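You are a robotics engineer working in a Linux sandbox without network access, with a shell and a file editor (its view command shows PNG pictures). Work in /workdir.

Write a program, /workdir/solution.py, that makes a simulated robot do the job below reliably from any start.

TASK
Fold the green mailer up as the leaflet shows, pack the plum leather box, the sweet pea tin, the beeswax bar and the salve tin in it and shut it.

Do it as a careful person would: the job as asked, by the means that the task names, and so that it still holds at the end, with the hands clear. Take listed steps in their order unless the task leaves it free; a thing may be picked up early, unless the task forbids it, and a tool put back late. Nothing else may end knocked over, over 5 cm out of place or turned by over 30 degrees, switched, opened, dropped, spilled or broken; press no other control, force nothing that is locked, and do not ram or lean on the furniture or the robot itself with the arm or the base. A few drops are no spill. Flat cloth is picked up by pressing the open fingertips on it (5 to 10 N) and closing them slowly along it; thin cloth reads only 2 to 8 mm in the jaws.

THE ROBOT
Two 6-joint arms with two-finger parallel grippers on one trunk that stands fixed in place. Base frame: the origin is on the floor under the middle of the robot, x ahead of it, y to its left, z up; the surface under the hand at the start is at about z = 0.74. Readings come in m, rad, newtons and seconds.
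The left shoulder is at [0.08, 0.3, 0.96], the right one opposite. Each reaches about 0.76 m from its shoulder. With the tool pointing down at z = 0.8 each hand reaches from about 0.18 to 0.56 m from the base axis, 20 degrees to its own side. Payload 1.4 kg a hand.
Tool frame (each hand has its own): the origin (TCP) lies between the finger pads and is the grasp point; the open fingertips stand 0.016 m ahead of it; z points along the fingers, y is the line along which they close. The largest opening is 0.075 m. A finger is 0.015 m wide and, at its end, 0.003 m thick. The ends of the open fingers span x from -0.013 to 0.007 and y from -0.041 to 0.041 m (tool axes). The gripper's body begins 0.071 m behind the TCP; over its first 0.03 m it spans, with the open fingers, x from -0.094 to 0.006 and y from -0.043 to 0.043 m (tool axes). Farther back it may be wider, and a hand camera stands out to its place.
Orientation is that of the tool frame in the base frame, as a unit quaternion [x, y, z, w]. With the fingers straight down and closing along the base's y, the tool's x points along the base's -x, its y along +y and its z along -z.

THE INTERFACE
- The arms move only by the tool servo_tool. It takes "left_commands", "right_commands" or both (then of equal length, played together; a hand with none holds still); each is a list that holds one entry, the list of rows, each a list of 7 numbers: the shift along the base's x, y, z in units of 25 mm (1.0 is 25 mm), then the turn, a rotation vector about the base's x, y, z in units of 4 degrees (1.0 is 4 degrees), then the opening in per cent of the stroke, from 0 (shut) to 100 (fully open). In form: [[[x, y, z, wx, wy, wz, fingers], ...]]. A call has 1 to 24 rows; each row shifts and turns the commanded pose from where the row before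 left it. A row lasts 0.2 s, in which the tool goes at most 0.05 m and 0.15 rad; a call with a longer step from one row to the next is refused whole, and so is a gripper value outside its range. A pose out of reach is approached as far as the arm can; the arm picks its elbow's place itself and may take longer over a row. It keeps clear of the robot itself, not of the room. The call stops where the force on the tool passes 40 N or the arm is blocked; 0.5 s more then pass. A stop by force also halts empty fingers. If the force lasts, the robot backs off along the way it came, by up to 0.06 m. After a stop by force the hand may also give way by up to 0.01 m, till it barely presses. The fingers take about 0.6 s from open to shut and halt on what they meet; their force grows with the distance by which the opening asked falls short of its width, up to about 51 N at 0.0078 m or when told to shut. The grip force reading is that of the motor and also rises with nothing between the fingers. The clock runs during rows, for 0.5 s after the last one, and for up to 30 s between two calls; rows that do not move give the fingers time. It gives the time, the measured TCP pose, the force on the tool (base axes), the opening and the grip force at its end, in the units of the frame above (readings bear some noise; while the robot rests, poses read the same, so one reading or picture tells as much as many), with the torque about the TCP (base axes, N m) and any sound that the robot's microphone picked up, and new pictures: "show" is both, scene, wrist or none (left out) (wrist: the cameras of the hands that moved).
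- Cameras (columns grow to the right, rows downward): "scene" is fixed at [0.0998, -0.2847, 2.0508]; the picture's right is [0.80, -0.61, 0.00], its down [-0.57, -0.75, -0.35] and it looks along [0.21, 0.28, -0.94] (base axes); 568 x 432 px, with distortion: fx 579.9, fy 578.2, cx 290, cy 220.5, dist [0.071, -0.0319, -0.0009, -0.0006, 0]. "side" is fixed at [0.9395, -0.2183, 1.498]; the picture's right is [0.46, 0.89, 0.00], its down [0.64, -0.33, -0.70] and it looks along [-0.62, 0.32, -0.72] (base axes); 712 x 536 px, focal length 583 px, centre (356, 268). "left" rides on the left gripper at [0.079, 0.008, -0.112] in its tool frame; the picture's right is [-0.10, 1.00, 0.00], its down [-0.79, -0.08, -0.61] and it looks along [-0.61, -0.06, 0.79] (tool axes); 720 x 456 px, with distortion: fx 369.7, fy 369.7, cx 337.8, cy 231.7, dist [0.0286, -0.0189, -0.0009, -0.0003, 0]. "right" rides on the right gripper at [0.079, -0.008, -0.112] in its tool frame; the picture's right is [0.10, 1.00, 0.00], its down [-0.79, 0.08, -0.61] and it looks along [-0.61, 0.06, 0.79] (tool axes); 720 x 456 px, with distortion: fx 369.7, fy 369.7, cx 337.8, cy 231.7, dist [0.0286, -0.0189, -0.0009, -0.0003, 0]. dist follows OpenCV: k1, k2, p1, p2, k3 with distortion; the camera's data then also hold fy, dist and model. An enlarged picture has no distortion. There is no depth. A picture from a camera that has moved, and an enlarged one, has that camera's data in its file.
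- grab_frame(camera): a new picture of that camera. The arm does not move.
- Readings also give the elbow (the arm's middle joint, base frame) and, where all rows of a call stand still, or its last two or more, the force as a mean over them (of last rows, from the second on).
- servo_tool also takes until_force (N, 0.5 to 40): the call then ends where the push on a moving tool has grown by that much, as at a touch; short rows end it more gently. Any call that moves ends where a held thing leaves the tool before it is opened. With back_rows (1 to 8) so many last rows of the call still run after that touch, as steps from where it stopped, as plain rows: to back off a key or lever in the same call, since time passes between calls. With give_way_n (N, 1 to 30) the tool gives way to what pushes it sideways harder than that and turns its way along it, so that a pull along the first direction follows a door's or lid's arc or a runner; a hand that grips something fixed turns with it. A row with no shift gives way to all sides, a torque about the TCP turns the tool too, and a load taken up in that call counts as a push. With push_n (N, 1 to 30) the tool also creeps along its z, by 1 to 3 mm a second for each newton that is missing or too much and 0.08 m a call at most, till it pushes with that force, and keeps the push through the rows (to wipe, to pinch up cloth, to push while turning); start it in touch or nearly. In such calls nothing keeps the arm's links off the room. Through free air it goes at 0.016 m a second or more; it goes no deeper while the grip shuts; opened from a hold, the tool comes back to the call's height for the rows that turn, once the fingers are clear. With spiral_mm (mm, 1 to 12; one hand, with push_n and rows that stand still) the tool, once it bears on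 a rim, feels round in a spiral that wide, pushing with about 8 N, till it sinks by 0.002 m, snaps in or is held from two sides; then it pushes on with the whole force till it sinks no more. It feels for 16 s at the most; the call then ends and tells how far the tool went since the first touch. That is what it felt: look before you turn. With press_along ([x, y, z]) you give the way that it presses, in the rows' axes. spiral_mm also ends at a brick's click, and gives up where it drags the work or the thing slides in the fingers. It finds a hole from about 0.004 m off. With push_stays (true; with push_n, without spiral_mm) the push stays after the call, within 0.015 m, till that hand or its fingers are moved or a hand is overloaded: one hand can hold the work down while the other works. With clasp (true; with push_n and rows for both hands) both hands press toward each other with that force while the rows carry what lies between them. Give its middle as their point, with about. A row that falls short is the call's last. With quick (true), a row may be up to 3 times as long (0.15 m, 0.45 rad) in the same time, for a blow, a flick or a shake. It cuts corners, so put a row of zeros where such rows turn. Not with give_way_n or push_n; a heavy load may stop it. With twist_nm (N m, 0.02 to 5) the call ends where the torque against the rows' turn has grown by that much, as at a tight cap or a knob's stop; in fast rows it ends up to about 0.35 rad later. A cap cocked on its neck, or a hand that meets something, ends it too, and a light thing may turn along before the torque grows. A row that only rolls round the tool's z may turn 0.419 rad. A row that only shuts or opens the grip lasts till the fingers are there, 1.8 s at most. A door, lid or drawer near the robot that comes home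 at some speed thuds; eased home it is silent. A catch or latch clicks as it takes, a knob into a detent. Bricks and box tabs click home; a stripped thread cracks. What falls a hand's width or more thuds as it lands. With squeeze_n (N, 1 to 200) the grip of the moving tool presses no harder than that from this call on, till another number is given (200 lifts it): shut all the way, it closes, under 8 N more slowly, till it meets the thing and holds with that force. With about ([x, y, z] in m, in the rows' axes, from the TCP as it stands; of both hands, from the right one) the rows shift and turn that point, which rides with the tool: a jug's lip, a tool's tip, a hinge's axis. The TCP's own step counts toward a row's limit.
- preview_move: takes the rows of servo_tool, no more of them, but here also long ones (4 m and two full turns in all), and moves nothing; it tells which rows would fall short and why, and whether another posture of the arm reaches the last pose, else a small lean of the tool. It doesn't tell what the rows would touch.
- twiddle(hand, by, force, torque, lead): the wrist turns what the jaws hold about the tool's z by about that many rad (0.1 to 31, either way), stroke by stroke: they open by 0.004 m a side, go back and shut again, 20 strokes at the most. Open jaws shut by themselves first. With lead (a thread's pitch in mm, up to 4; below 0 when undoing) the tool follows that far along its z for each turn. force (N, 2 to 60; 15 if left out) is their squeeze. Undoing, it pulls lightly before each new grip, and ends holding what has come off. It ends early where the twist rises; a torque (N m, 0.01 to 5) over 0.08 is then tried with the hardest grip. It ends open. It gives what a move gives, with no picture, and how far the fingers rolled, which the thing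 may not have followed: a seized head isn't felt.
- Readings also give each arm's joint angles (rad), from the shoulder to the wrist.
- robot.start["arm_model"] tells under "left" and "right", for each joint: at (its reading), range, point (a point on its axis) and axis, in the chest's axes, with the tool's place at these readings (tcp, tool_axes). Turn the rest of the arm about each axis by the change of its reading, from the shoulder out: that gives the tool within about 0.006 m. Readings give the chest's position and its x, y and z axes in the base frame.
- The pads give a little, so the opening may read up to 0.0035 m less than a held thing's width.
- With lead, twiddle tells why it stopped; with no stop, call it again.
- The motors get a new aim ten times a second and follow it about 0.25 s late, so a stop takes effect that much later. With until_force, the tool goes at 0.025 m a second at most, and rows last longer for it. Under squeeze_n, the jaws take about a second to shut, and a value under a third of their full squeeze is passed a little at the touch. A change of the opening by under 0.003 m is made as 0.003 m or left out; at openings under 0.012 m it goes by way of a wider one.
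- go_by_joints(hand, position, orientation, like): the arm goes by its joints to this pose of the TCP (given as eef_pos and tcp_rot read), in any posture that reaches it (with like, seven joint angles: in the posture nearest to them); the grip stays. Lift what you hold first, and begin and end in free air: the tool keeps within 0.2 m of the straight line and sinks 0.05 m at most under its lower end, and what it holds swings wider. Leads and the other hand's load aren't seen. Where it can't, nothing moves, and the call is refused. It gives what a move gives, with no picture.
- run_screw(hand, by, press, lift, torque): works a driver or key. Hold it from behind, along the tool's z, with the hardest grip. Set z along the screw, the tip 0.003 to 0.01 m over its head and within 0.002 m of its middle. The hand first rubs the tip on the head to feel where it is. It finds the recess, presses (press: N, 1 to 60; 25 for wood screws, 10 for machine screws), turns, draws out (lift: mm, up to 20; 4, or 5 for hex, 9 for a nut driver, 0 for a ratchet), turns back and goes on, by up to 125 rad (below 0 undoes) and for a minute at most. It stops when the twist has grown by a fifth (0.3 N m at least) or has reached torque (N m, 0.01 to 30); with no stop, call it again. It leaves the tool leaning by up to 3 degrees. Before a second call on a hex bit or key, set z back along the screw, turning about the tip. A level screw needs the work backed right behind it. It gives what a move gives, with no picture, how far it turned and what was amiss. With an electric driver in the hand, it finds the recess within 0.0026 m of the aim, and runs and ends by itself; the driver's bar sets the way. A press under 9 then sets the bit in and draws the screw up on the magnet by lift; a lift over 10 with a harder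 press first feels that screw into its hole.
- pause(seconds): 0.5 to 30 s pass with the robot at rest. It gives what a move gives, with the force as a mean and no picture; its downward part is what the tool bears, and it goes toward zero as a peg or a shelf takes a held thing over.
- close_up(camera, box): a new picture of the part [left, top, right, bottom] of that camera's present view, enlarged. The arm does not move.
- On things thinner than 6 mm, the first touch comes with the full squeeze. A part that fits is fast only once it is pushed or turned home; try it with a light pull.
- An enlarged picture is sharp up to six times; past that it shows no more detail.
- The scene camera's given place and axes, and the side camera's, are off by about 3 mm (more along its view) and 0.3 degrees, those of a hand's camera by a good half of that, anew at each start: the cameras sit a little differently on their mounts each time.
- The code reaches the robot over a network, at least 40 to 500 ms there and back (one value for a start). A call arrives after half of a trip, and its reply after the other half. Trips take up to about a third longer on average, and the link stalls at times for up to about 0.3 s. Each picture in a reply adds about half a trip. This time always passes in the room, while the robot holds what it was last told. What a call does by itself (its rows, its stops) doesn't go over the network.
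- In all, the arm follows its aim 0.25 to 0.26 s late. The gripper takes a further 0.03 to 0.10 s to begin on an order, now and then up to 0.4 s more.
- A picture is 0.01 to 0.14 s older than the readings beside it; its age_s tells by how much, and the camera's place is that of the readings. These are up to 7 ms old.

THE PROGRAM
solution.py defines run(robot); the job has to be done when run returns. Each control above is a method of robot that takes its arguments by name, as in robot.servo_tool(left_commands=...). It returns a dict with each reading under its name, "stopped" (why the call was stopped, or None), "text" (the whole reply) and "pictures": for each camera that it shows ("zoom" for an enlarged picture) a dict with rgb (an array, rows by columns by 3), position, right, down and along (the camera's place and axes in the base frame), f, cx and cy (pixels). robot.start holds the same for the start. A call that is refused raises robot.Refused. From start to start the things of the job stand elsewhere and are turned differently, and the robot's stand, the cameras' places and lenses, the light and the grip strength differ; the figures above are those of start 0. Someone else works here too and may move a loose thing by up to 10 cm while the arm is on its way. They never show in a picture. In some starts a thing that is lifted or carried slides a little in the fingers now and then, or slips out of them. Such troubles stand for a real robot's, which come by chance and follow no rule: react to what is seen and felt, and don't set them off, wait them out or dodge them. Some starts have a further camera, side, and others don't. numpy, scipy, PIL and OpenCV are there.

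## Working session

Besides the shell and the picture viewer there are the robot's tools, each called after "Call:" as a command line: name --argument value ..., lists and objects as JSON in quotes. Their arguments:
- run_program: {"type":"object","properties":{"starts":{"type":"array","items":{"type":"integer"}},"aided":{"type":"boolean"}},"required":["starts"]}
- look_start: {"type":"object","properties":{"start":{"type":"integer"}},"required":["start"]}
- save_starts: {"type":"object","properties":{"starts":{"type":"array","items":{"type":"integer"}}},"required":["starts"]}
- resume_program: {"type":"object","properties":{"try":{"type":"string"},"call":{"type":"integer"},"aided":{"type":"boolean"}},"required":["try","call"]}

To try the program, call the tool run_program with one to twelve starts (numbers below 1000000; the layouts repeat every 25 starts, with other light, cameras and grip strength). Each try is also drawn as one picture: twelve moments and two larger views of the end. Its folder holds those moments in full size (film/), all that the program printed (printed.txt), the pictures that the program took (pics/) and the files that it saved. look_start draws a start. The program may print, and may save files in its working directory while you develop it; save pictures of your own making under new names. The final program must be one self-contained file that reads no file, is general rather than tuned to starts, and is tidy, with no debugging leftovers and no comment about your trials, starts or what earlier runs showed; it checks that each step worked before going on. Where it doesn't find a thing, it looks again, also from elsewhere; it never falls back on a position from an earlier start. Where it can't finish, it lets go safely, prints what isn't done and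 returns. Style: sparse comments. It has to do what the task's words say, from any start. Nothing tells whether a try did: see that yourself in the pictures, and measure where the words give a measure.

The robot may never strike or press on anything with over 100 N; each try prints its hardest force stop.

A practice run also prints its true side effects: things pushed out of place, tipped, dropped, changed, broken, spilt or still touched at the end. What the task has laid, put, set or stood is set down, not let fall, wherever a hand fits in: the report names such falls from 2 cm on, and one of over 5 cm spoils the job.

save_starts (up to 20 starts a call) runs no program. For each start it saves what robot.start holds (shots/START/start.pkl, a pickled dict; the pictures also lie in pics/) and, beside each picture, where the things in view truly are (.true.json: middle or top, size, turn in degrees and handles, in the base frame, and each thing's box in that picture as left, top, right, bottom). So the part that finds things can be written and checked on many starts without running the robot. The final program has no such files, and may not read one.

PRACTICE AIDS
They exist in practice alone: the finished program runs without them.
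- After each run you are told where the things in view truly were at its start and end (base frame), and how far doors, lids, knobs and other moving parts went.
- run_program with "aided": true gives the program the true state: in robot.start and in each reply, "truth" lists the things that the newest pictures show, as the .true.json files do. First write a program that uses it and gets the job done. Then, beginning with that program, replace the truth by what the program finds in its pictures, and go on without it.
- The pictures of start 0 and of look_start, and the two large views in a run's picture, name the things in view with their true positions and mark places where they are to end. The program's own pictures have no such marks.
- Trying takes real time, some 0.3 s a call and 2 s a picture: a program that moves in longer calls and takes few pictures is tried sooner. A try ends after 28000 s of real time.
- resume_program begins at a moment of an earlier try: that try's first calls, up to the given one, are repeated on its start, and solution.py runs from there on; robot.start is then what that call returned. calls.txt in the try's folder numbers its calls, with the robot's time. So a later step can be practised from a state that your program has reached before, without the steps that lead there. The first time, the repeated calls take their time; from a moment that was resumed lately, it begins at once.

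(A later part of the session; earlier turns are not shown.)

View /workdir/pics/m0.png

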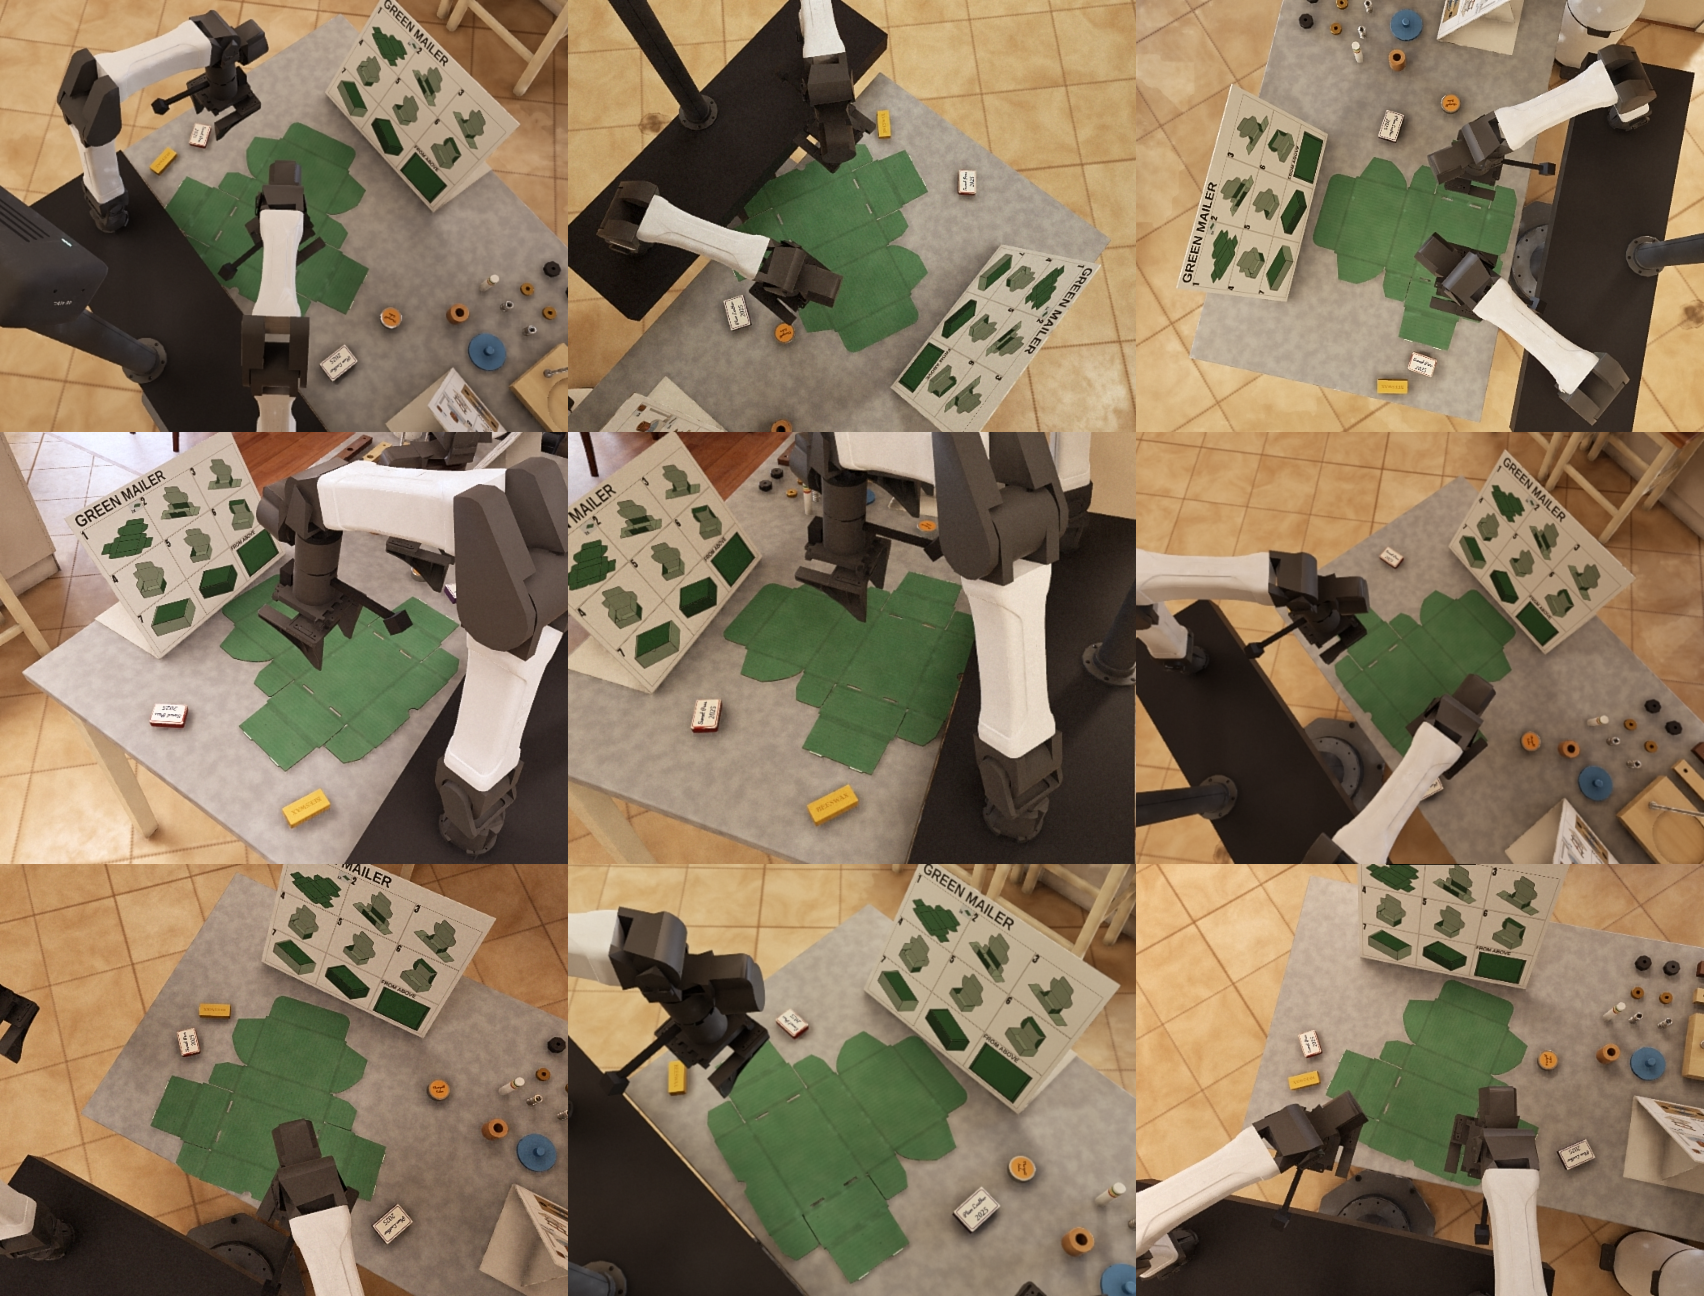

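View /workdir/pics/m1.png

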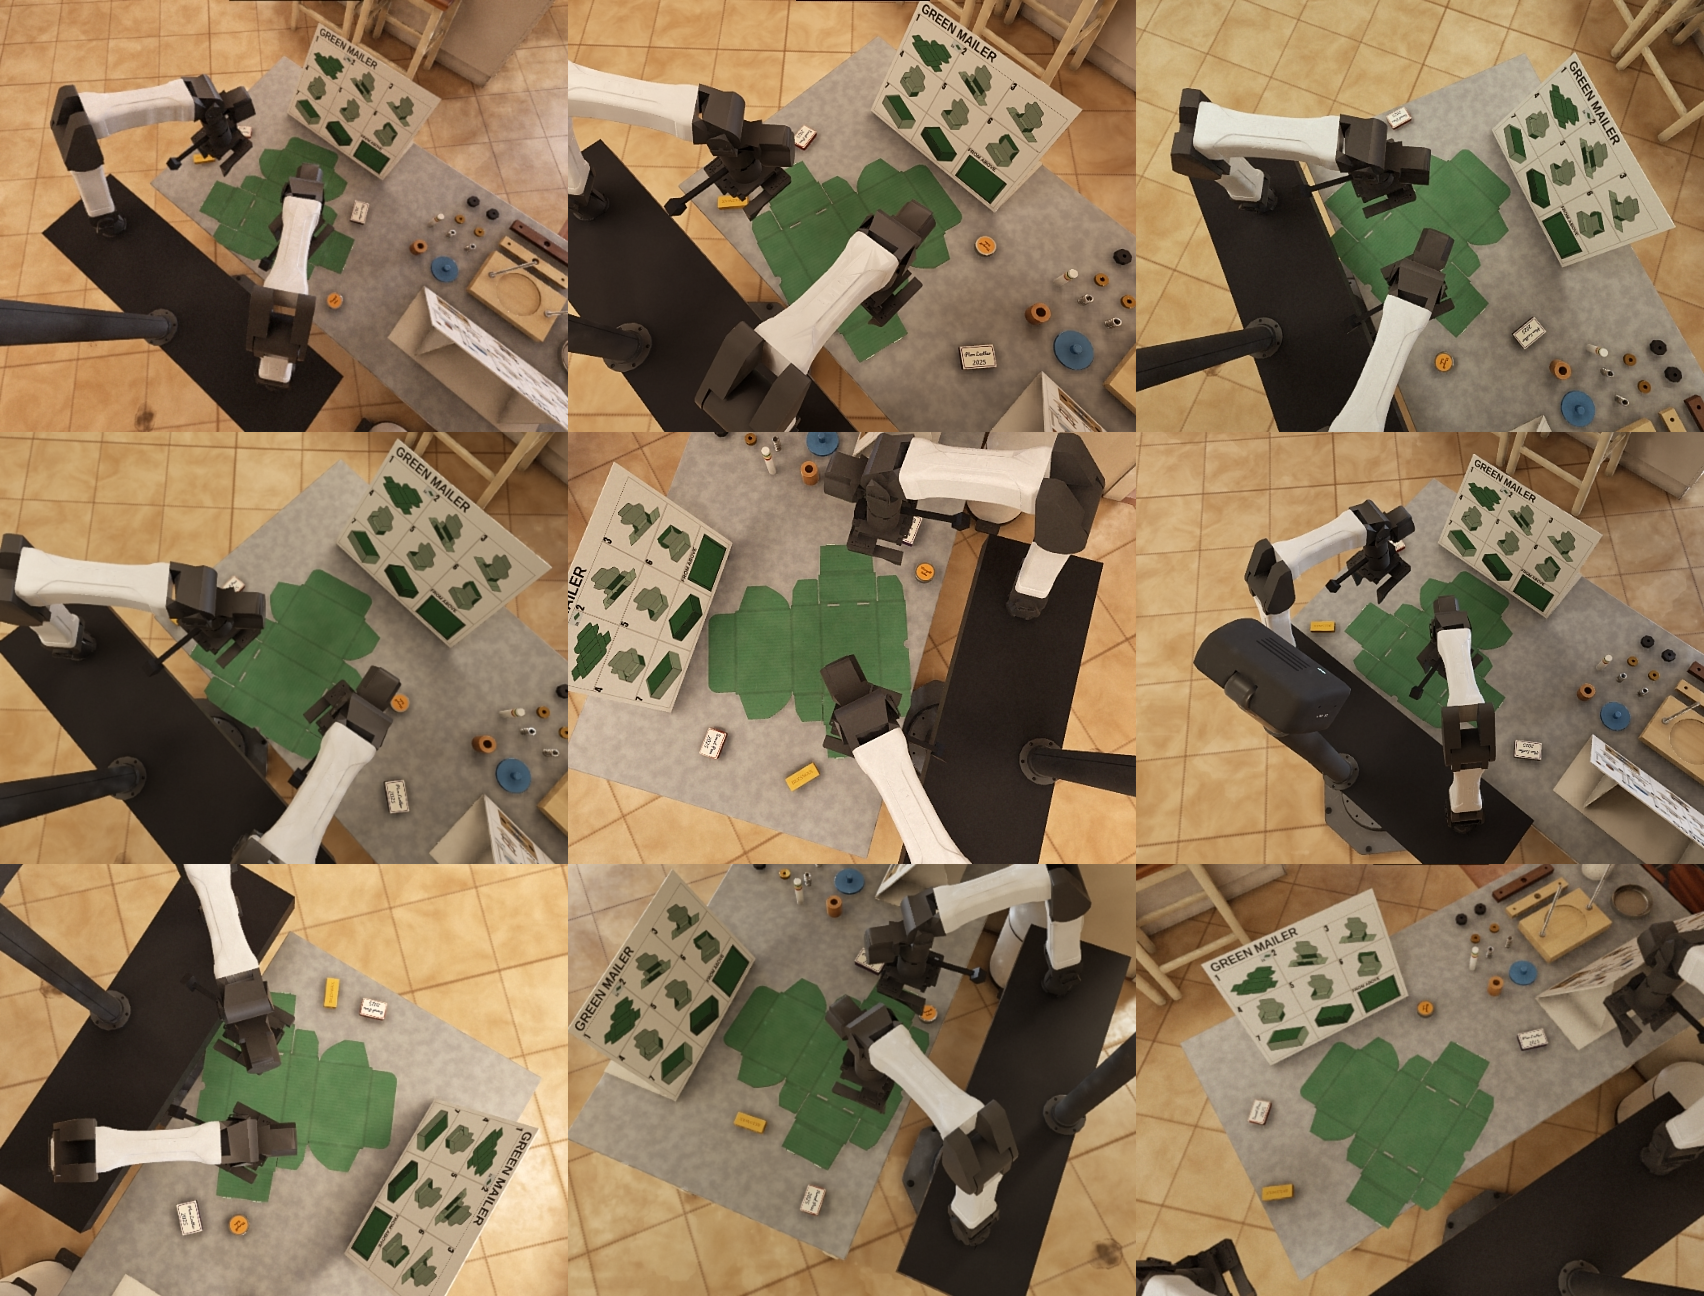

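```bash
cd /workdir; cat > solution.py <<'E'
import numpy as np, pickle
def run(robot):
    r=robot.close_up(camera='scene', box=[60,0,300,230])
    print(r['text'])
    print({k:v for k,v in r['pictures']['zoom'].items() if k!='rgb'}, r['pictures']['zoom']['rgb'].shape)
    r=robot.close_up(camera='scene', box=[10,70,130,160])
    r=robot.close_up(camera='scene', box=[90,20,210,110])
    r=robot.close_up(camera='scene', box=[130,80,250,170])
    r=robot.close_up(camera='scene', box=[50,120,170,210])
    print(dir(robot))
E
```

```text
(no output)
```

Call:
run_program --starts '[3]' --aided true

```text
start 3: the program ran to its end; ended at 2 s after 5 calls; force stops 0; side effects: none; picture: runs/003_start3/film.png
truly, at the start (base frame, m): green mailer middle [0.345, 0.069, 0.741], turned -101.0 degrees; plum leather box middle [0.273, -0.259, 0.749], turned 51.0 degrees; green mailer inside top [0.349, 0.068, 0.743], turned -101.0 degrees; sweet pea tin middle [0.563, 0.361, 0.748], turned 32.0 degrees; beeswax bar middle [0.267, 0.359, 0.748], turned 65.0 degrees; salve tin middle [0.377, -0.264, 0.749], turned -146.0 degrees; green mailer right front ear middle [0.223, -0.045, 0.741], turned to -0.0 degrees (shut 90.0, open 0.0); green mailer right outer wall middle [0.319, -0.071, 0.741], turned to 0.0 degrees (shut 90.0, open 0.0); green mailer left outer wall middle [0.372, 0.209, 0.741], turned to 0.0 degrees (shut 90.0, open 0.0); green mailer left front ear middle [0.273, 0.22, 0.741], turned to -0.0 degrees (shut 90.0, open 0.0); green mailer right wall top middle [0.312, -0.108, 0.741], turned to 0.0 degrees (shut 90.0, open 0.0); green mailer left wall top middle [0.379, 0.245, 0.741], turned to 0.0 degrees (shut 90.0, open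 0.0); green mailer right inner wall middle [0.305, -0.144, 0.741], turned to 0.0 degrees (shut 90.0, open 0.0); green mailer left inner wall middle [0.386, 0.282, 0.741], turned to 0.0 degrees (shut 90.0, open 0.0); green mailer front wall middle [0.247, 0.088, 0.741], turned to 0.0 degrees (shut 90.0, open 0.0); green mailer left back ear middle [0.468, 0.183, 0.741], turned to 0.0 degrees (shut 90.0, open 0.0)
truly, at the end (base frame, m): green mailer middle [0.345, 0.069, 0.741], turned -101.0 degrees; plum leather box middle [0.273, -0.259, 0.749], turned 51.0 degrees; green mailer inside top [0.349, 0.068, 0.743], turned -101.0 degrees; sweet pea tin middle [0.563, 0.361, 0.748], turned 32.0 degrees; beeswax bar middle [0.267, 0.359, 0.748], turned 65.0 degrees; salve tin middle [0.377, -0.264, 0.749], turned -146.0 degrees; green mailer right front ear middle [0.223, -0.045, 0.741], turned to -0.0 degrees (shut 90.0, open 0.0); green mailer right outer wall middle [0.319, -0.071, 0.741], turned to 0.0 degrees (shut 90.0, open 0.0); green mailer left outer wall middle [0.372, 0.209, 0.741], turned to 0.0 degrees (shut 90.0, open 0.0); green mailer left front ear middle [0.273, 0.22, 0.741], turned to -0.0 degrees (shut 90.0, open 0.0); green mailer right wall top middle [0.312, -0.108, 0.741], turned to 0.0 degrees (shut 90.0, open 0.0); green mailer left wall top middle [0.379, 0.245, 0.741], turned to 0.0 degrees (shut 90.0, open 0.0); green mailer right inner wall middle [0.305, -0.144, 0.741], turned to 0.0 degrees (shut 90.0, open 0.0); green mailer left inner wall middle [0.386, 0.282, 0.741], turned to 0.0 degrees (shut 90.0, open 0.0); green mailer front wall middle [0.247, 0.088, 0.741], turned to 0.0 degrees (shut 90.0, open 0.0); green mailer left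 back ear middle [0.468, 0.183, 0.741], turned to 0.0 degrees (shut 90.0, open 0.0)
truly, parts that move: green mailer right front ear turns from 90 (shut) to 0 (open) degrees: -0 at the start, -0 to -0 on the way, -0 at the end; green mailer right outer wall turns from 90 (shut) to 0 (open) degrees: 0 at the start, 0 to 0 on the way, 0 at the end; green mailer left outer wall turns from 90 (shut) to 0 (open) degrees: 0 at the start, 0 to 0 on the way, 0 at the end; green mailer left front ear turns from 90 (shut) to 0 (open) degrees: -0 at the start, -0 to -0 on the way, -0 at the end; green mailer right wall top turns from 90 (shut) to 0 (open) degrees: 0 at the start, 0 to 0 on the way, 0 at the end; green mailer left wall top turns from 90 (shut) to 0 (open) degrees: 0 at the start, 0 to 0 on the way, 0 at the end; green mailer right inner wall turns from 90 (shut) to 0 (open) degrees: 0 at the start, 0 to 0 on the way, 0 at the end; green mailer left inner wall turns from 90 (shut) to 0 (open) degrees: 0 at the start, 0 to 0 on the way, 0 at the end
1.91 times; it has an f, cx and cy of its own
{'position': array([0.0913, 0.6455, 1.4988]), 'right': array([-0.8092, -0.5876,  0.    ]), 'down': array([-0.4402,  0.6062, -0.6624]), 'along': array([ 0.3892, -0.536 , -0.7492]), 'f': 950.4, 'cx': 490.5, 'cy': 415.8, 'age_s': 0.095} (434, 568, 3)
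['Refused', '__class__', '__delattr__', '__dict__', '__dir__', '__doc__', '__eq__', '__firstlineno__', '__format__', '__ge__', '__getattr__', '__getattribute__', '__getstate__', '__gt__', '__hash__', '__init__', '__init_subclass__', '__le__', '__lt__', '__module__', '__ne__', '__new__', '__reduce__', '__reduce_ex__', '__repr__', '__setattr__', '__sizeof__', '__static_attributes__', '__str__', '__subclasshook__', '__weakref__', '_answer', '_n', 'start']
```

```bash
cd /workdir; ls -R runs; cat runs/003_start3/calls.txt; python3 -c "
from PIL import Image
import glob
fs=sorted(glob.glob('runs/003_start3/pics/*zoom*.png'));print(fs)
im=Image.new('RGB',(568*3,434*2))
for i,f in enumerate(fs): im.paste(Image.open(f),((i%3)*568,(i//3)*434))
im.save('pics/a.png')"
```

```text
runs:
003_start3

runs/003_start3:
calls.txt
film
film.png
pics
printed.txt
solution.py

runs/003_start3/film:
00_0s.png
01_0s.png
02_0s.png
03_0s.png
04_0s.png
05_0s.png
06_2s.png
07_2s.png
08_2s.png
09_2s.png
10_2s.png
11_2s.png

runs/003_start3/pics:
000_left.json
000_left.png
000_right.json
000_right.png
000_scene.json
000_scene.png
000_side.json
000_side.png
001_zoom.json
001_zoom.png
002_zoom.json
002_zoom.png
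003_zoom.json
003_zoom.png
004_zoom.json
004_zoom.png
005_zoom.json
005_zoom.png
1 0.2 s close_up
2 0.5 s close_up
3 0.9 s close_up
4 1.2 s close_up
5 1.6 s close_up
['runs/003_start3/pics/001_zoom.png', 'runs/003_start3/pics/002_zoom.png', 'runs/003_start3/pics/003_zoom.png', 'runs/003_start3/pics/004_zoom.png', 'runs/003_start3/pics/005_zoom.png']
```

View /workdir/pics/a.png

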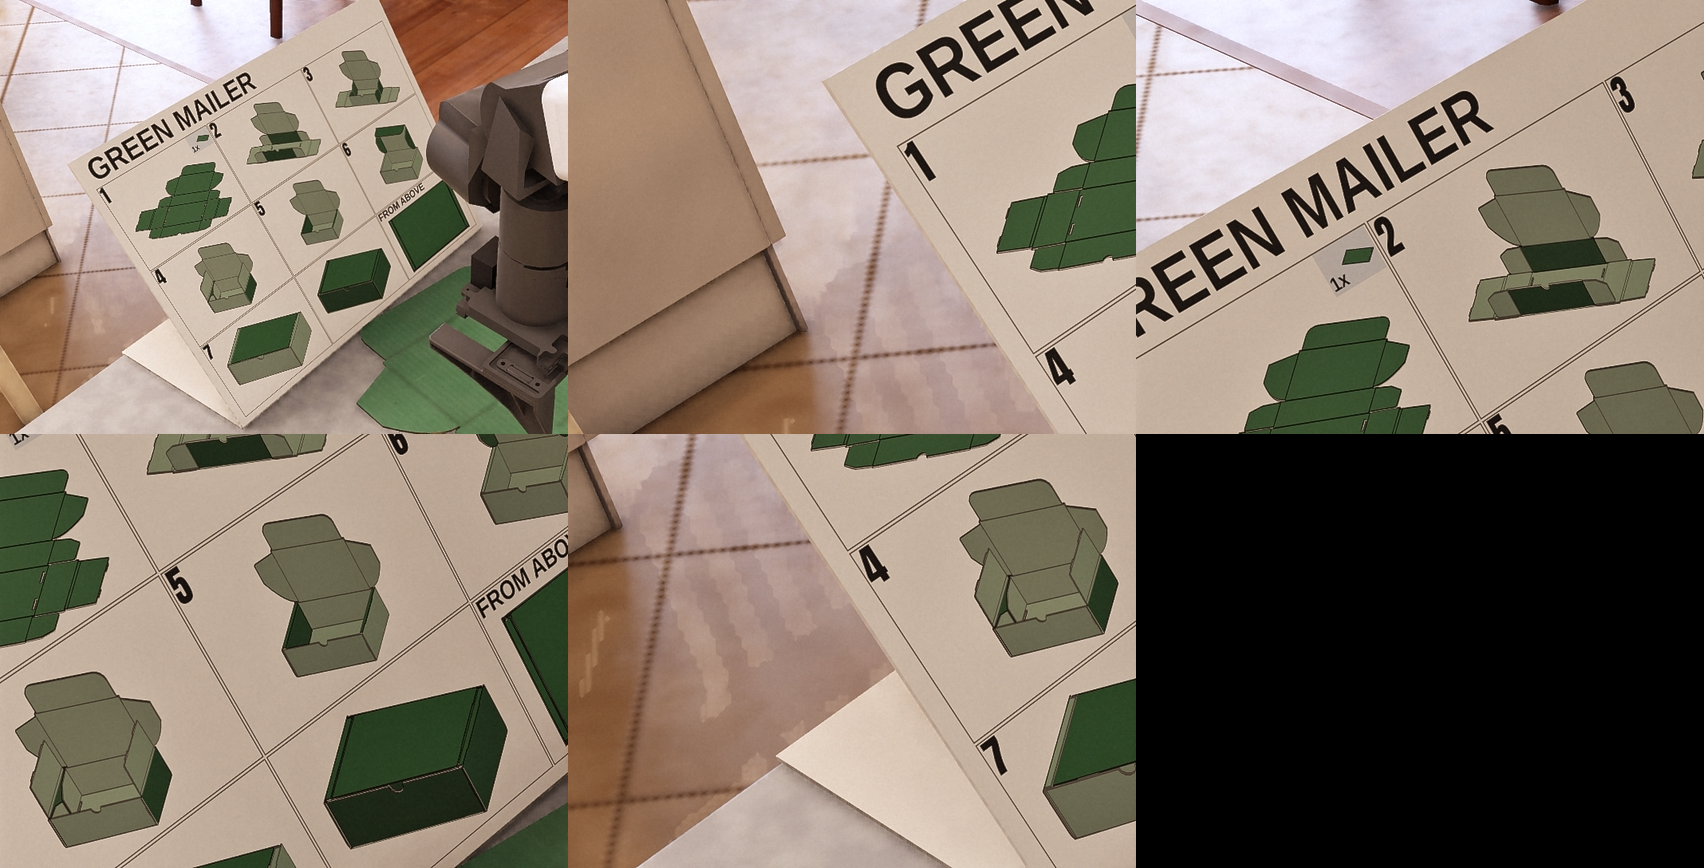

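View /workdir/runs/003_start3/film.png

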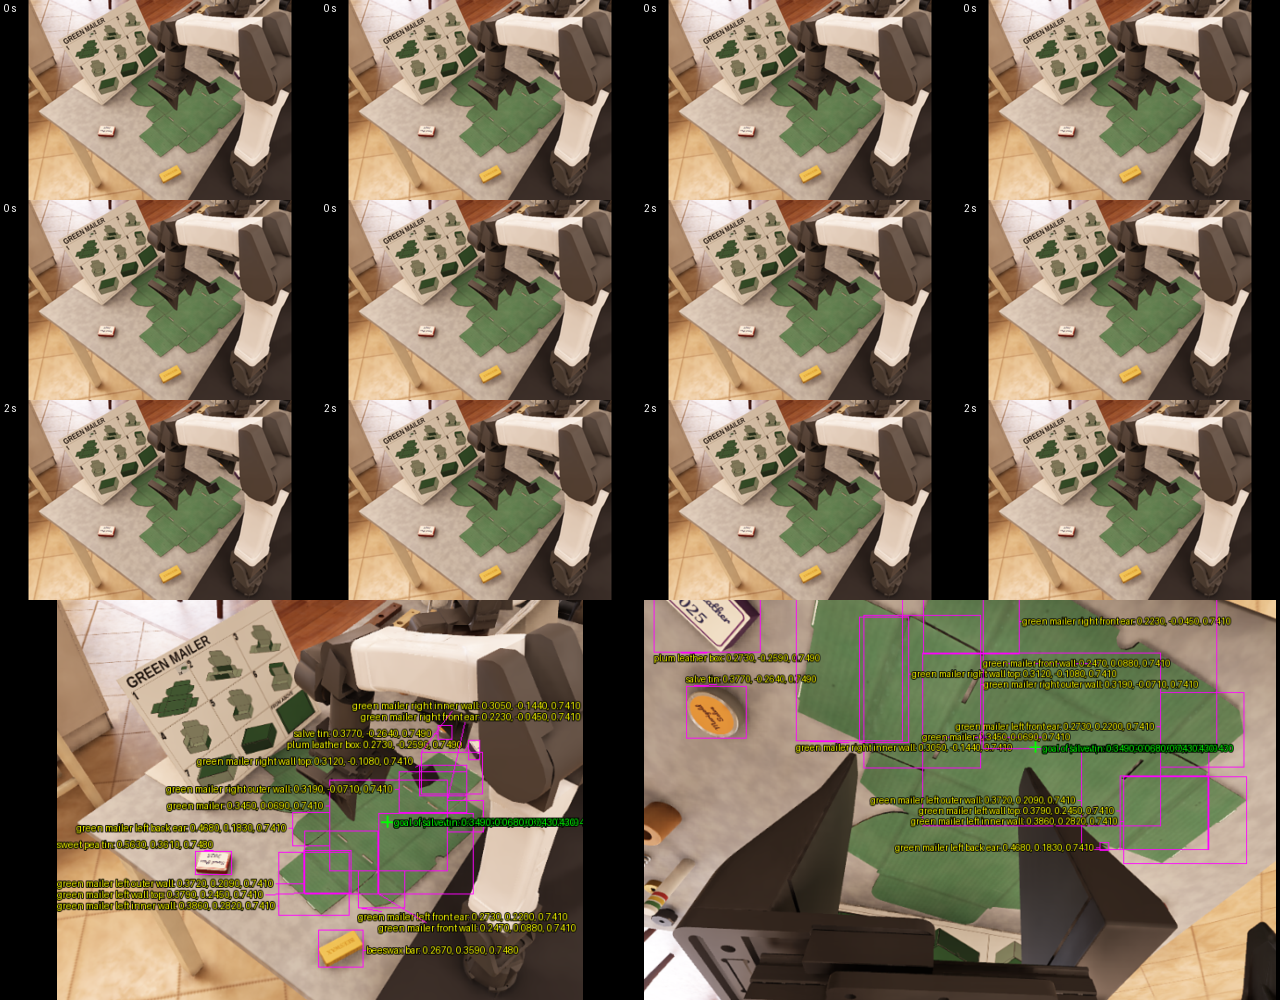

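```bash
cd /workdir; cat > geo.py <<'E'
import json,glob,pickle,numpy as np,collections
D=collections.defaultdict(lambda: collections.defaultdict(list))
for s in range(25):
    T={}
    for f in glob.glob(f'shots/{s}/pics/*.true.json'):
        for t in json.load(open(f))['things']: T[t['name']]=t
    m=T['green mailer']; c=np.array(m['centre']); a=np.radians(m['yaw']+90)
    R=np.array([[np.cos(a),-np.sin(a),0],[np.sin(a),np.cos(a),0],[0,0,1]])
    for n,t in T.items():
        if 'moves' in t:
            for k in ('centre','pivot'): D[n][k].append(R.T@(np.array(t[k])-c))
            D[n]['axis'].append(R.T@np.array(t['axis']))
            D[n]['so'].append(t['shut_open']+[t['now']])
            if 'handles' in t: D[n]['h'].append(R.T@(np.array(t['handles'][0])-c))
        elif 'mailer' not in n: print(s,n,np.round(R.T@(np.array(t['centre'])-c),3)[:2], (t['yaw']-m['yaw']-90)%180, end=' | ')
    print()
np.set_printoptions(suppress=True,precision=1,linewidth=200)
for n in sorted(D):
    print(n,len(D[n]['axis']),{k:(np.mean(v,0)*(1000 if k not in('axis','so') else 1)) for k,v in D[n].items()}, np.std(D[n]['centre'],0)*1000)
E
python3 geo.py
```

```text
0 plum leather box [-0.167 -0.281] 155.0 | 0 sweet pea tin [0.172 0.275] 15.0 | 0 beeswax bar [0.069 0.318] 171.0 | 0 salve tin [-0.024 -0.34 ] 93.0 | 
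1 plum leather box [ 0.13  -0.278] 172.0 | 1 sweet pea tin [0.08  0.343] 151.0 | 1 beeswax bar [-0.144  0.229] 158.0 | 1 salve tin [ 0.217 -0.199] 90.0 | 
2 plum leather box [ 0.216 -0.238] 88.0 | 2 sweet pea tin [-0.01   0.295] 177.0 | 2 beeswax bar [0.042 0.361] 15.0 | 2 salve tin [ 0.089 -0.332] 23.0 | 
3 plum leather box [-0.008 -0.336] 62.0 | 3 sweet pea tin [0.158 0.328] 43.0 | 3 beeswax bar [-0.132  0.27 ] 76.0 | 3 salve tin [ 0.095 -0.321] 45.0 | 
4 plum leather box [-0.065 -0.35 ] 28.0 | 4 sweet pea tin [0.232 0.261] 117.0 | 4 beeswax bar [-0.03   0.321] 53.0 | 4 salve tin [ 0.074 -0.41 ] 160.0 | 
5 plum leather box [-0.13 -0.23] 165.0 | 5 sweet pea tin [0.204 0.314] 103.0 | 5 beeswax bar [-0.087  0.354] 162.0 | 5 salve tin [ 0.139 -0.319] 59.0 | 
6 plum leather box [-0.09  -0.302] 147.0 | 6 sweet pea tin [0.144 0.24 ] 33.0 | 6 beeswax bar [0.236 0.212] 107.0 | 6 salve tin [ 0.216 -0.322] 116.0 | 
7 plum leather box [ 0.189 -0.27 ] 7.0 | 7 sweet pea tin [0.121 0.249] 100.0 | 7 beeswax bar [-0.133  0.263] 64.0 | 7 salve tin [ 0.304 -0.257] 52.0 | 7 leaflet [ 0.171 -0.725] 101.0 | 
8 plum leather box [ 0.035 -0.346] 136.0 | 8 sweet pea tin [0.036 0.332] 41.0 | 8 beeswax bar [-0.051  0.307] 127.0 | 8 salve tin [ 0.219 -0.209] 28.0 | 
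9 plum leather box [ 0.151 -0.229] 9.0 | 9 sweet pea tin [0.26  0.252] 113.0 | 9 beeswax bar [0.114 0.324] 124.0 | 9 salve tin [-0.142 -0.26 ] 158.0 | 
10 plum leather box [ 0.162 -0.363] 154.0 | 10 sweet pea tin [0.093 0.305] 28.0 | 10 beeswax bar [-0.14   0.227] 155.0 | 10 salve tin [ 0.323 -0.17 ] 106.0 | 
11 plum leather box [ 0.076 -0.368] 173.0 | 11 sweet pea tin [0.252 0.278] 165.0 | 11 beeswax bar [0.141 0.218] 162.0 | 11 salve tin [-0.124 -0.265] 23.0 | 
12 plum leather box [-0.092 -0.369] 37.0 | 12 sweet pea tin [0.153 0.253] 168.0 | 12 beeswax bar [0.029 0.329] 172.0 | 12 salve tin [ 0.109 -0.274] 66.0 | 
13 plum leather box [-0.15  -0.278] 66.0 | 13 sweet pea tin [0.311 0.205] 69.0 | 13 beeswax bar [0.116 0.286] 28.0 | 13 salve tin [-0.183 -0.168] 147.0 | 
14 plum leather box [-0.029 -0.38 ] 120.0 | 14 sweet pea tin [0.257 0.311] 157.0 | 14 beeswax bar [-0.09   0.305] 128.0 | 14 salve tin [-0.132 -0.247] 5.0 | 
15 plum leather box [-0.114 -0.304] 110.0 | 15 sweet pea tin [0.25  0.237] 174.0 | 15 beeswax bar [0.145 0.263] 91.0 | 15 salve tin [ 0.001 -0.306] 50.0 | 
16 plum leather box [ 0.104 -0.277] 179.0 | 16 sweet pea tin [-0.066  0.322] 101.0 | 16 beeswax bar [0.15  0.236] 9.0 | 16 salve tin [-0.091 -0.21 ] 50.0 | 
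17 plum leather box [-0.127 -0.363] 44.0 | 17 sweet pea tin [0.371 0.179] 110.0 | 17 beeswax bar [0.209 0.313] 37.0 | 17 salve tin [ 0.168 -0.292] 119.0 | 17 leaflet [-0.252 -0.634] 64.0 | 17 follower disc [-0.008 -0.541] 64.0 | 17 pusher block [ 0.036 -0.451] 64.0 | 
18 plum leather box [ 0.199 -0.258] 82.0 | 18 sweet pea tin [-0.013  0.346] 26.0 | 18 beeswax bar [0.141 0.249] 13.0 | 18 salve tin [ 0.034 -0.312] 150.0 | 
19 plum leather box [ 0.031 -0.331] 32.0 | 19 sweet pea tin [0.266 0.209] 169.0 | 19 beeswax bar [-0.09   0.273] 71.0 | 19 salve tin [-0.086 -0.356] 21.0 | 
20 plum leather box [-0.139 -0.314] 46.0 | 20 sweet pea tin [0.127 0.234] 129.0 | 20 beeswax bar [0.011 0.332] 75.0 | 20 salve tin [ 0.04  -0.318] 29.0 | 
21 plum leather box [-0.031 -0.351] 121.0 | 21 sweet pea tin [0.303 0.242] 172.0 | 21 beeswax bar [-0.076  0.359] 146.0 | 21 salve tin [ 0.093 -0.337] 179.0 | 
22 plum leather box [ 0.012 -0.406] 147.0 | 22 sweet pea tin [0.207 0.23 ] 149.0 | 22 beeswax bar [-0.013  0.316] 29.0 | 22 salve tin [ 0.13  -0.384] 1.0 | 
23 plum leather box [ 0.213 -0.317] 1.0 | 23 sweet pea tin [0.048 0.366] 30.0 | 23 beeswax bar [-0.135  0.199] 52.0 | 23 salve tin [ 0.048 -0.318] 100.0 | 
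24 plum leather box [ 0.141 -0.364] 47.0 | 24 sweet pea tin [-0.09   0.293] 34.0 | 24 beeswax bar [0.066 0.31 ] 99.0 | 24 salve tin [ 0.173 -0.257] 0.0 | 
green mailer back wall 9 {'centre': array([100.8,   0. ,   0. ]), 'pivot': array([66.5,  0.2,  0. ]), 'axis': array([ 0., -1.,  0.]), 'so': array([90.,  0.,  0.])} [0.4 0.4 0. ]
green mailer front wall 24 {'centre': array([-100.2,   -0.2,    0. ]), 'pivot': array([-66.5,  -0.2,   0. ]), 'axis': array([-0.,  1.,  0.]), 'so': array([90.,  0.,  0.])} [0.4 0.6 0. ]
green mailer left back ear 11 {'centre': array([ 99.2, 134.9,   0. ]), 'pivot': array([101.3, 104.9,   0. ]), 'axis': array([1., 0., 0.]), 'so': array([90.,  0.,  0.]), 'h': array([ 95.4, 159.4,   0. ])} [0.5 0.5 0. ]
green mailer left front ear 21 {'centre': array([-99.5, 134.7,   0. ]), 'pivot': array([-101.5,  104.7,    0. ]), 'axis': array([1., 0., 0.]), 'so': array([90.,  0.,  0.]), 'h': array([-95.6, 159. ,   0. ])} [0.8 0.6 0. ]
green mailer left inner wall 20 {'centre': array([ -0.3, 216.6,   0. ]), 'pivot': array([ -0.3, 183.1,   0. ]), 'axis': array([1., 0., 0.]), 'so': array([90.,  0.,  0.]), 'h': array([ -0.3, 242.4,   0. ])} [1.2 0.5 0. ]
green mailer left lid wing 2 {'centre': array([201.3, 121.2,   0. ]), 'pivot': array([198.6,  95.8,   0. ]), 'axis': array([ 1., -0.,  0.]), 'so': array([90.,  0.,  0.]), 'h': array([215.1, 146.7,   0. ])} [0.8 0.2 0. ]
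green mailer left outer wall 24 {'centre': array([ -0.1, 142.5,   0. ]), 'pivot': array([ -0.2, 108.2,   0. ]), 'axis': array([1., 0., 0.]), 'so': array([90.,  0.,  0.])} [0.8 0.5 0. ]
green mailer left wall top 22 {'centre': array([ -0.1, 179.8,   0. ]), 'pivot': array([ -0.2, 176.3,   0. ]), 'axis': array([1., 0., 0.]), 'so': array([90.,  0.,  0.])} [0.9 0.4 0. ]
green mailer lid 1 {'centre': array([199.1,   1.3,   0. ]), 'pivot': array([134.2,   0.8,   0. ]), 'axis': array([ 0., -1.,  0.]), 'so': array([90.,  0.,  0.])} [0. 0. 0.]
green mailer right back ear 16 {'centre': array([  99.4, -134.7,    0. ]), 'pivot': array([ 101.4, -104.7,    0. ]), 'axis': array([-1., -0.,  0.]), 'so': array([90.,  0.,  0.]), 'h': array([  95.6, -159.2,    0. ])} [0.7 0.5 0. ]
green mailer right front ear 23 {'centre': array([ -99., -135.,    0.]), 'pivot': array([-101. , -104.9,    0. ]), 'axis': array([-1., -0.,  0.]), 'so': array([90.,  0.,  0.]), 'h': array([ -95.1, -159.5,    0. ])} [0.7 0.5 0. ]
green mailer right inner wall 24 {'centre': array([   0.4, -216.8,    0. ]), 'pivot': array([   0.4, -183.1,    0. ]), 'axis': array([-1., -0.,  0.]), 'so': array([90.,  0.,  0.]), 'h': array([   0.5, -242.4,    0. ])} [1.  0.4 0. ]
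green mailer right lid wing 3 {'centre': array([ 201.3, -121.6,    0. ]), 'pivot': array([198. , -96.2,   0. ]), 'axis': array([-1., -0.,  0.]), 'so': array([90.,  0.,  0.]), 'h': array([ 215.1, -146.9,    0. ])} [0.2 0.6 0. ]
green mailer right outer wall 23 {'centre': array([   0.2, -142.4,    0. ]), 'pivot': array([   0.3, -108.3,    0. ]), 'axis': array([-1., -0.,  0.]), 'so': array([90.,  0.,  0.])} [0.6 0.5 0. ]
green mailer right wall top 23 {'centre': array([   0.4, -179.8,    0. ]), 'pivot': array([   0.2, -176.3,    0. ]), 'axis': array([-1., -0.,  0.]), 'so': array([90.,  0.,  0.])} [0.8 0.5 0. ]
```

```bash
cd /workdir; python3 -c "
from PIL import Image
im=Image.new('RGB',(712*2,536*2))
for i,s in enumerate([1,5,8,17]):
    a=Image.open(f'shots/{s}/pics/000_side.png'); im.paste(a,((i%2)*712,(i//2)*536))
im.save('pics/a.png')
import json
for s in range(25):
  for c in ('scene','side'):
    j=json.load(open(f'shots/{s}/pics/000_{c}.json')); print(s,c,j['position'],j['along'],j['f'],Image.open(f'shots/{s}/pics/000_{c}.png').size,end=' ')
  print()
"
```

```text
0 scene [0.0998, -0.2847, 2.0508] [0.2095, 0.2755, -0.9382] 579.9 (568, 432) 0 side [0.9395, -0.2183, 1.498] [-0.6205, 0.321, -0.7155] 583.1 (712, 536) 
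1 scene [0.6025, -0.2114, 2.087] [-0.1626, 0.1979, -0.9667] 579.9 (568, 432) 1 side [0.1035, 0.5696, 1.5142] [0.3678, -0.5305, -0.7637] 641.9 (712, 536) 
2 scene [0.4057, 0.1694, 2.1322] [0.024, -0.1079, -0.9939] 575.3 (568, 432) 2 side [0.3332, 0.7643, 1.4196] [0.0837, -0.7351, -0.6727] 582.0 (712, 536) 
3 scene [0.0913, 0.6455, 1.4988] [0.3892, -0.536, -0.7492] 498.7 (568, 432) 3 side [1.3177, 0.1134, 1.7289] [-0.7269, -0.0364, -0.6857] 736.3 (712, 536) 
4 scene [0.1377, 0.6404, 1.4692] [0.2307, -0.6426, -0.7307] 522.2 (568, 432) 4 side [1.0045, -0.3844, 1.4692] [-0.6689, 0.3185, -0.6716] 606.7 (712, 536) 
5 scene [0.3537, -0.227, 1.7511] [0.1703, 0.2184, -0.9609] 384.1 (568, 432) 5 side [0.32, 0.6385, 1.4702] [0.1832, -0.6842, -0.7059] 514.9 (712, 536) 
6 scene [0.2867, -0.0539, 1.7939] [0.2294, 0.1181, -0.9661] 486.7 (568, 432) 6 side [1.1229, 0.5306, 1.4163] [-0.6908, -0.4052, -0.5989] 555.5 (712, 536) 
7 scene [0.1463, -0.3439, 1.7258] [0.3293, 0.3334, -0.8834] 558.3 (568, 432) 7 side [-0.0441, 1.0258, 2.0415] [0.2806, -0.6345, -0.7202] 736.3 (712, 536) 
8 scene [0.3288, -0.1415, 1.7722] [0.1623, 0.0331, -0.9862] 434.8 (568, 432) 8 side [0.0852, 1.2022, 1.7203] [0.2869, -0.7969, -0.5316] 736.3 (712, 536) 
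9 scene [0.1601, -0.2627, 1.764] [0.2418, 0.2021, -0.949] 331.5 (568, 432) 9 side [0.0586, 0.9034, 1.7536] [0.2836, -0.6687, -0.6873] 736.3 (712, 536) 
10 scene [0.2013, -0.374, 1.7347] [0.2643, 0.2746, -0.9245] 445.9 (568, 432) 10 side [0.3144, 0.5866, 1.3694] [0.1352, -0.7765, -0.6154] 594.4 (712, 536) 
11 scene [0.3245, -0.0662, 1.8009] [0.0752, 0.1657, -0.9833] 400.0 (568, 432) 11 side [0.1758, 0.7387, 1.4896] [0.2889, -0.6411, -0.711] 723.7 (712, 536) 
12 scene [0.2537, -0.1874, 1.7825] [0.1483, 0.1581, -0.9762] 406.8 (568, 432) 12 side [-0.0086, 0.8005, 1.6338] [0.3313, -0.6846, -0.6493] 736.3 (712, 536) 
13 scene [0.3111, 0.0507, 1.7948] [0.0503, -0.1669, -0.9847] 463.4 (568, 432) 13 side [0.7549, -0.626, 1.5662] [-0.3914, 0.5068, -0.7681] 590.1 (712, 536) 
14 scene [-0.0478, -0.2817, 2.1426] [0.2803, 0.2293, -0.9321] 510.6 (568, 432) 14 side [0.2291, 0.8455, 1.3984] [0.2266, -0.7657, -0.602] 654.2 (712, 536) 
15 scene [0.4377, -0.0475, 2.1189] [-0.0531, 0.0874, -0.9948] 579.9 (568, 432) 15 side [0.096, 0.7038, 1.3319] [0.3853, -0.7063, -0.5939] 723.9 (712, 536) 
16 scene [0.2165, 0.4969, 2.0474] [0.1315, -0.3142, -0.9402] 579.9 (568, 432) 16 side [0.2226, 1.1145, 1.5151] [0.1887, -0.8141, -0.5491] 736.3 (712, 536) 
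17 scene [0.1833, 0.2211, 1.8381] [0.2838, -0.1806, -0.9417] 443.0 (568, 432) 17 side [0.1426, -0.52, 1.6186] [0.2983, 0.5359, -0.7898] 476.7 (712, 536) 
18 scene [0.1844, -0.3861, 2.0714] [0.2227, 0.3074, -0.9251] 579.9 (568, 432) 18 side [-0.0152, 0.6689, 1.3852] [0.4483, -0.6652, -0.5971] 648.8 (712, 536) 
19 scene [0.1512, -0.3379, 1.7578] [0.2015, 0.2414, -0.9493] 332.0 (568, 432) 19 side [0.0741, 0.6361, 1.4182] [0.2929, -0.6876, -0.6644] 631.7 (712, 536) 
20 scene [0.1605, 0.1239, 2.0896] [0.2701, -0.1023, -0.9574] 579.9 (568, 432) 20 side [0.0538, 0.9159, 1.6074] [0.3892, -0.6773, -0.6243] 736.3 (712, 536) 
21 scene [0.211, -0.2472, 1.7565] [0.2186, 0.214, -0.9521] 359.7 (568, 432) 21 side [0.1382, 0.674, 1.4044] [0.3567, -0.64, -0.6806] 624.2 (712, 536) 
22 scene [0.1287, -0.1479, 2.1077] [0.2576, 0.0482, -0.9651] 579.9 (568, 432) 22 side [-0.0568, 1.2621, 1.7475] [0.3285, -0.7512, -0.5725] 736.3 (712, 536) 
23 scene [0.2535, -0.0965, 1.8102] [0.1142, 0.1295, -0.985] 322.4 (568, 432) 23 side [-0.3416, 0.7628, 1.6953] [0.574, -0.4949, -0.6523] 736.3 (712, 536) 
24 scene [0.1249, -0.2492, 2.1189] [0.224, 0.1915, -0.9556] 579.9 (568, 432) 24 side [0.324, 0.7439, 1.4182] [0.0891, -0.745, -0.661] 640.2 (712, 536) 
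```

View /workdir/pics/a.png

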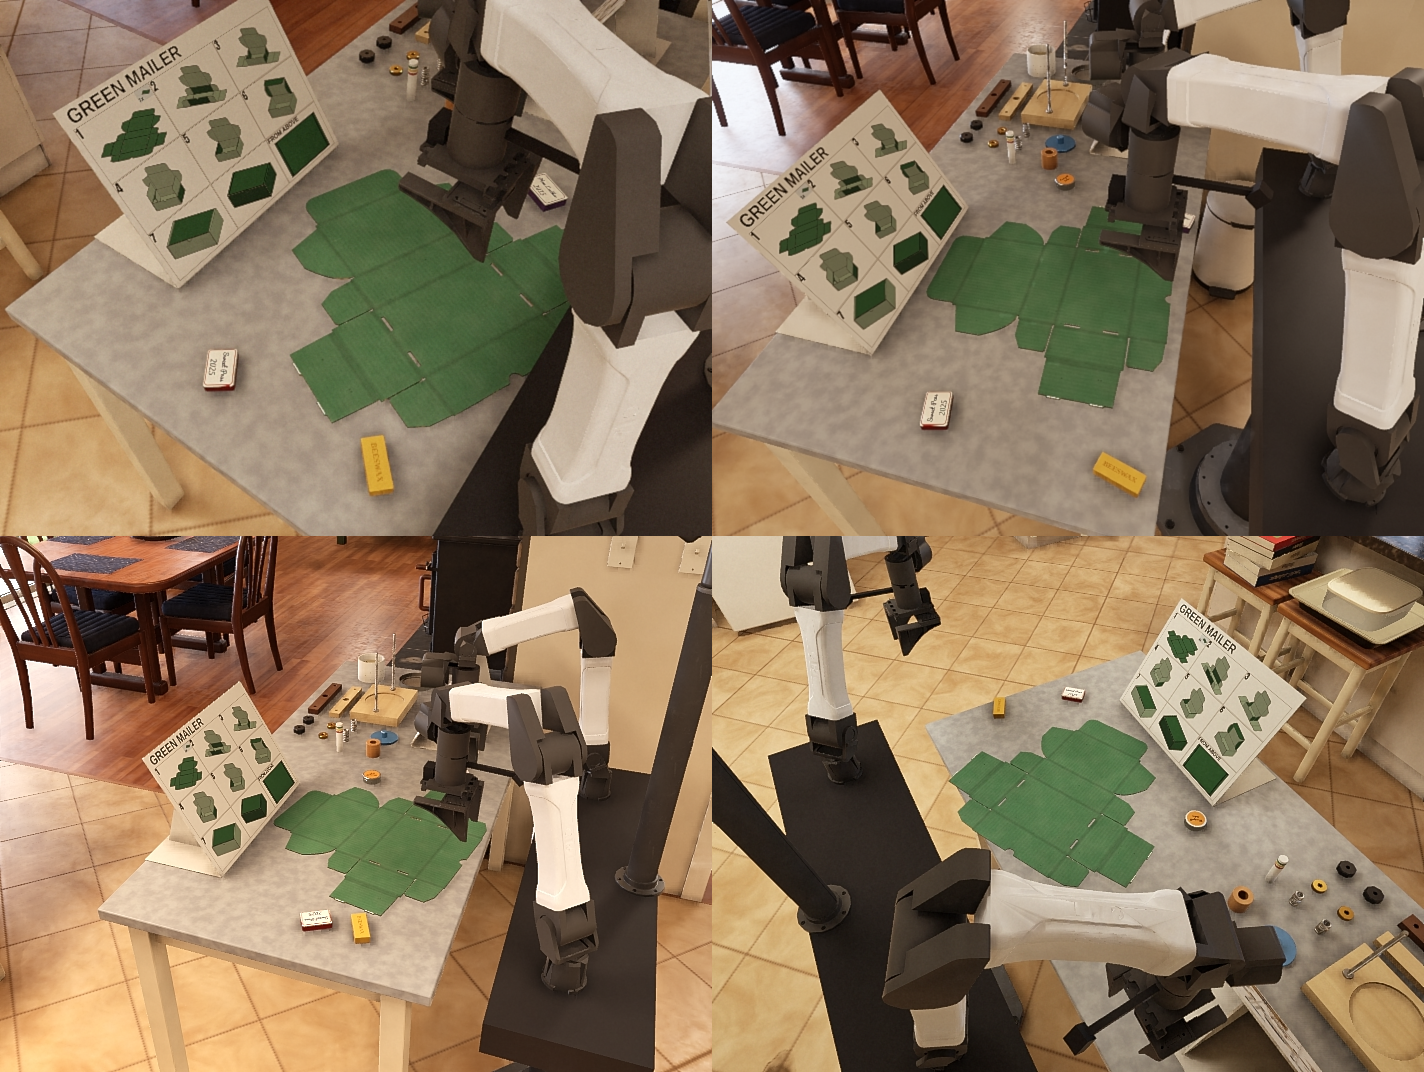

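```bash
cd /workdir; cat > solution.py <<'E'
import numpy as np, pickle
from scipy.spatial.transform import Rotation as Rot
def show(r):
    print(r['text'].replace('\n',' | '))
def run(robot):
    s=robot.start
    def mv(l=None,r=None,**k):
        a={}
        if l: a['left_commands']=[l]
        if r: a['right_commands']=[r]
        return robot.servo_tool(**a,**k)
    r=mv([[0,0,0,0,0,0,100]],[[0,0,0,0,0,0,100]]); show(r)
    r=mv([[0,0,0,0,0,0,100]],[[0,0,0,0,0,0,100]]); show(r)
    r=mv([[0,1.5,0,0,0,0,100]]*8,[[0,-1.5,0,0,0,0,0]]*8); show(r)
    r=mv([[0,0,0,0,0,0,100]],[[0,0,0,0,0,0,0]],show='both'); show(r)
    print(r.keys(), r['pictures'].keys())
    for box in ([170,130,290,220],[170,210,290,300],[270,130,390,220],[270,210,390,300],[230,280,350,370],[230,60,350,150]):
        robot.close_up(camera='scene',box=box)
    for i in range(4):
        r=mv([[0.04,0,0,0,0,0,100]],[[0,0,0.04,0,0,0,0]]); show(r)
    r=robot.preview_move(left_commands=[[[0,0,-6,0,0,0,100],[8,0,0,0,0,0,100],[8,0,0,0,0,0,100]]]); print(r)
E
```

```text
(no output)
```

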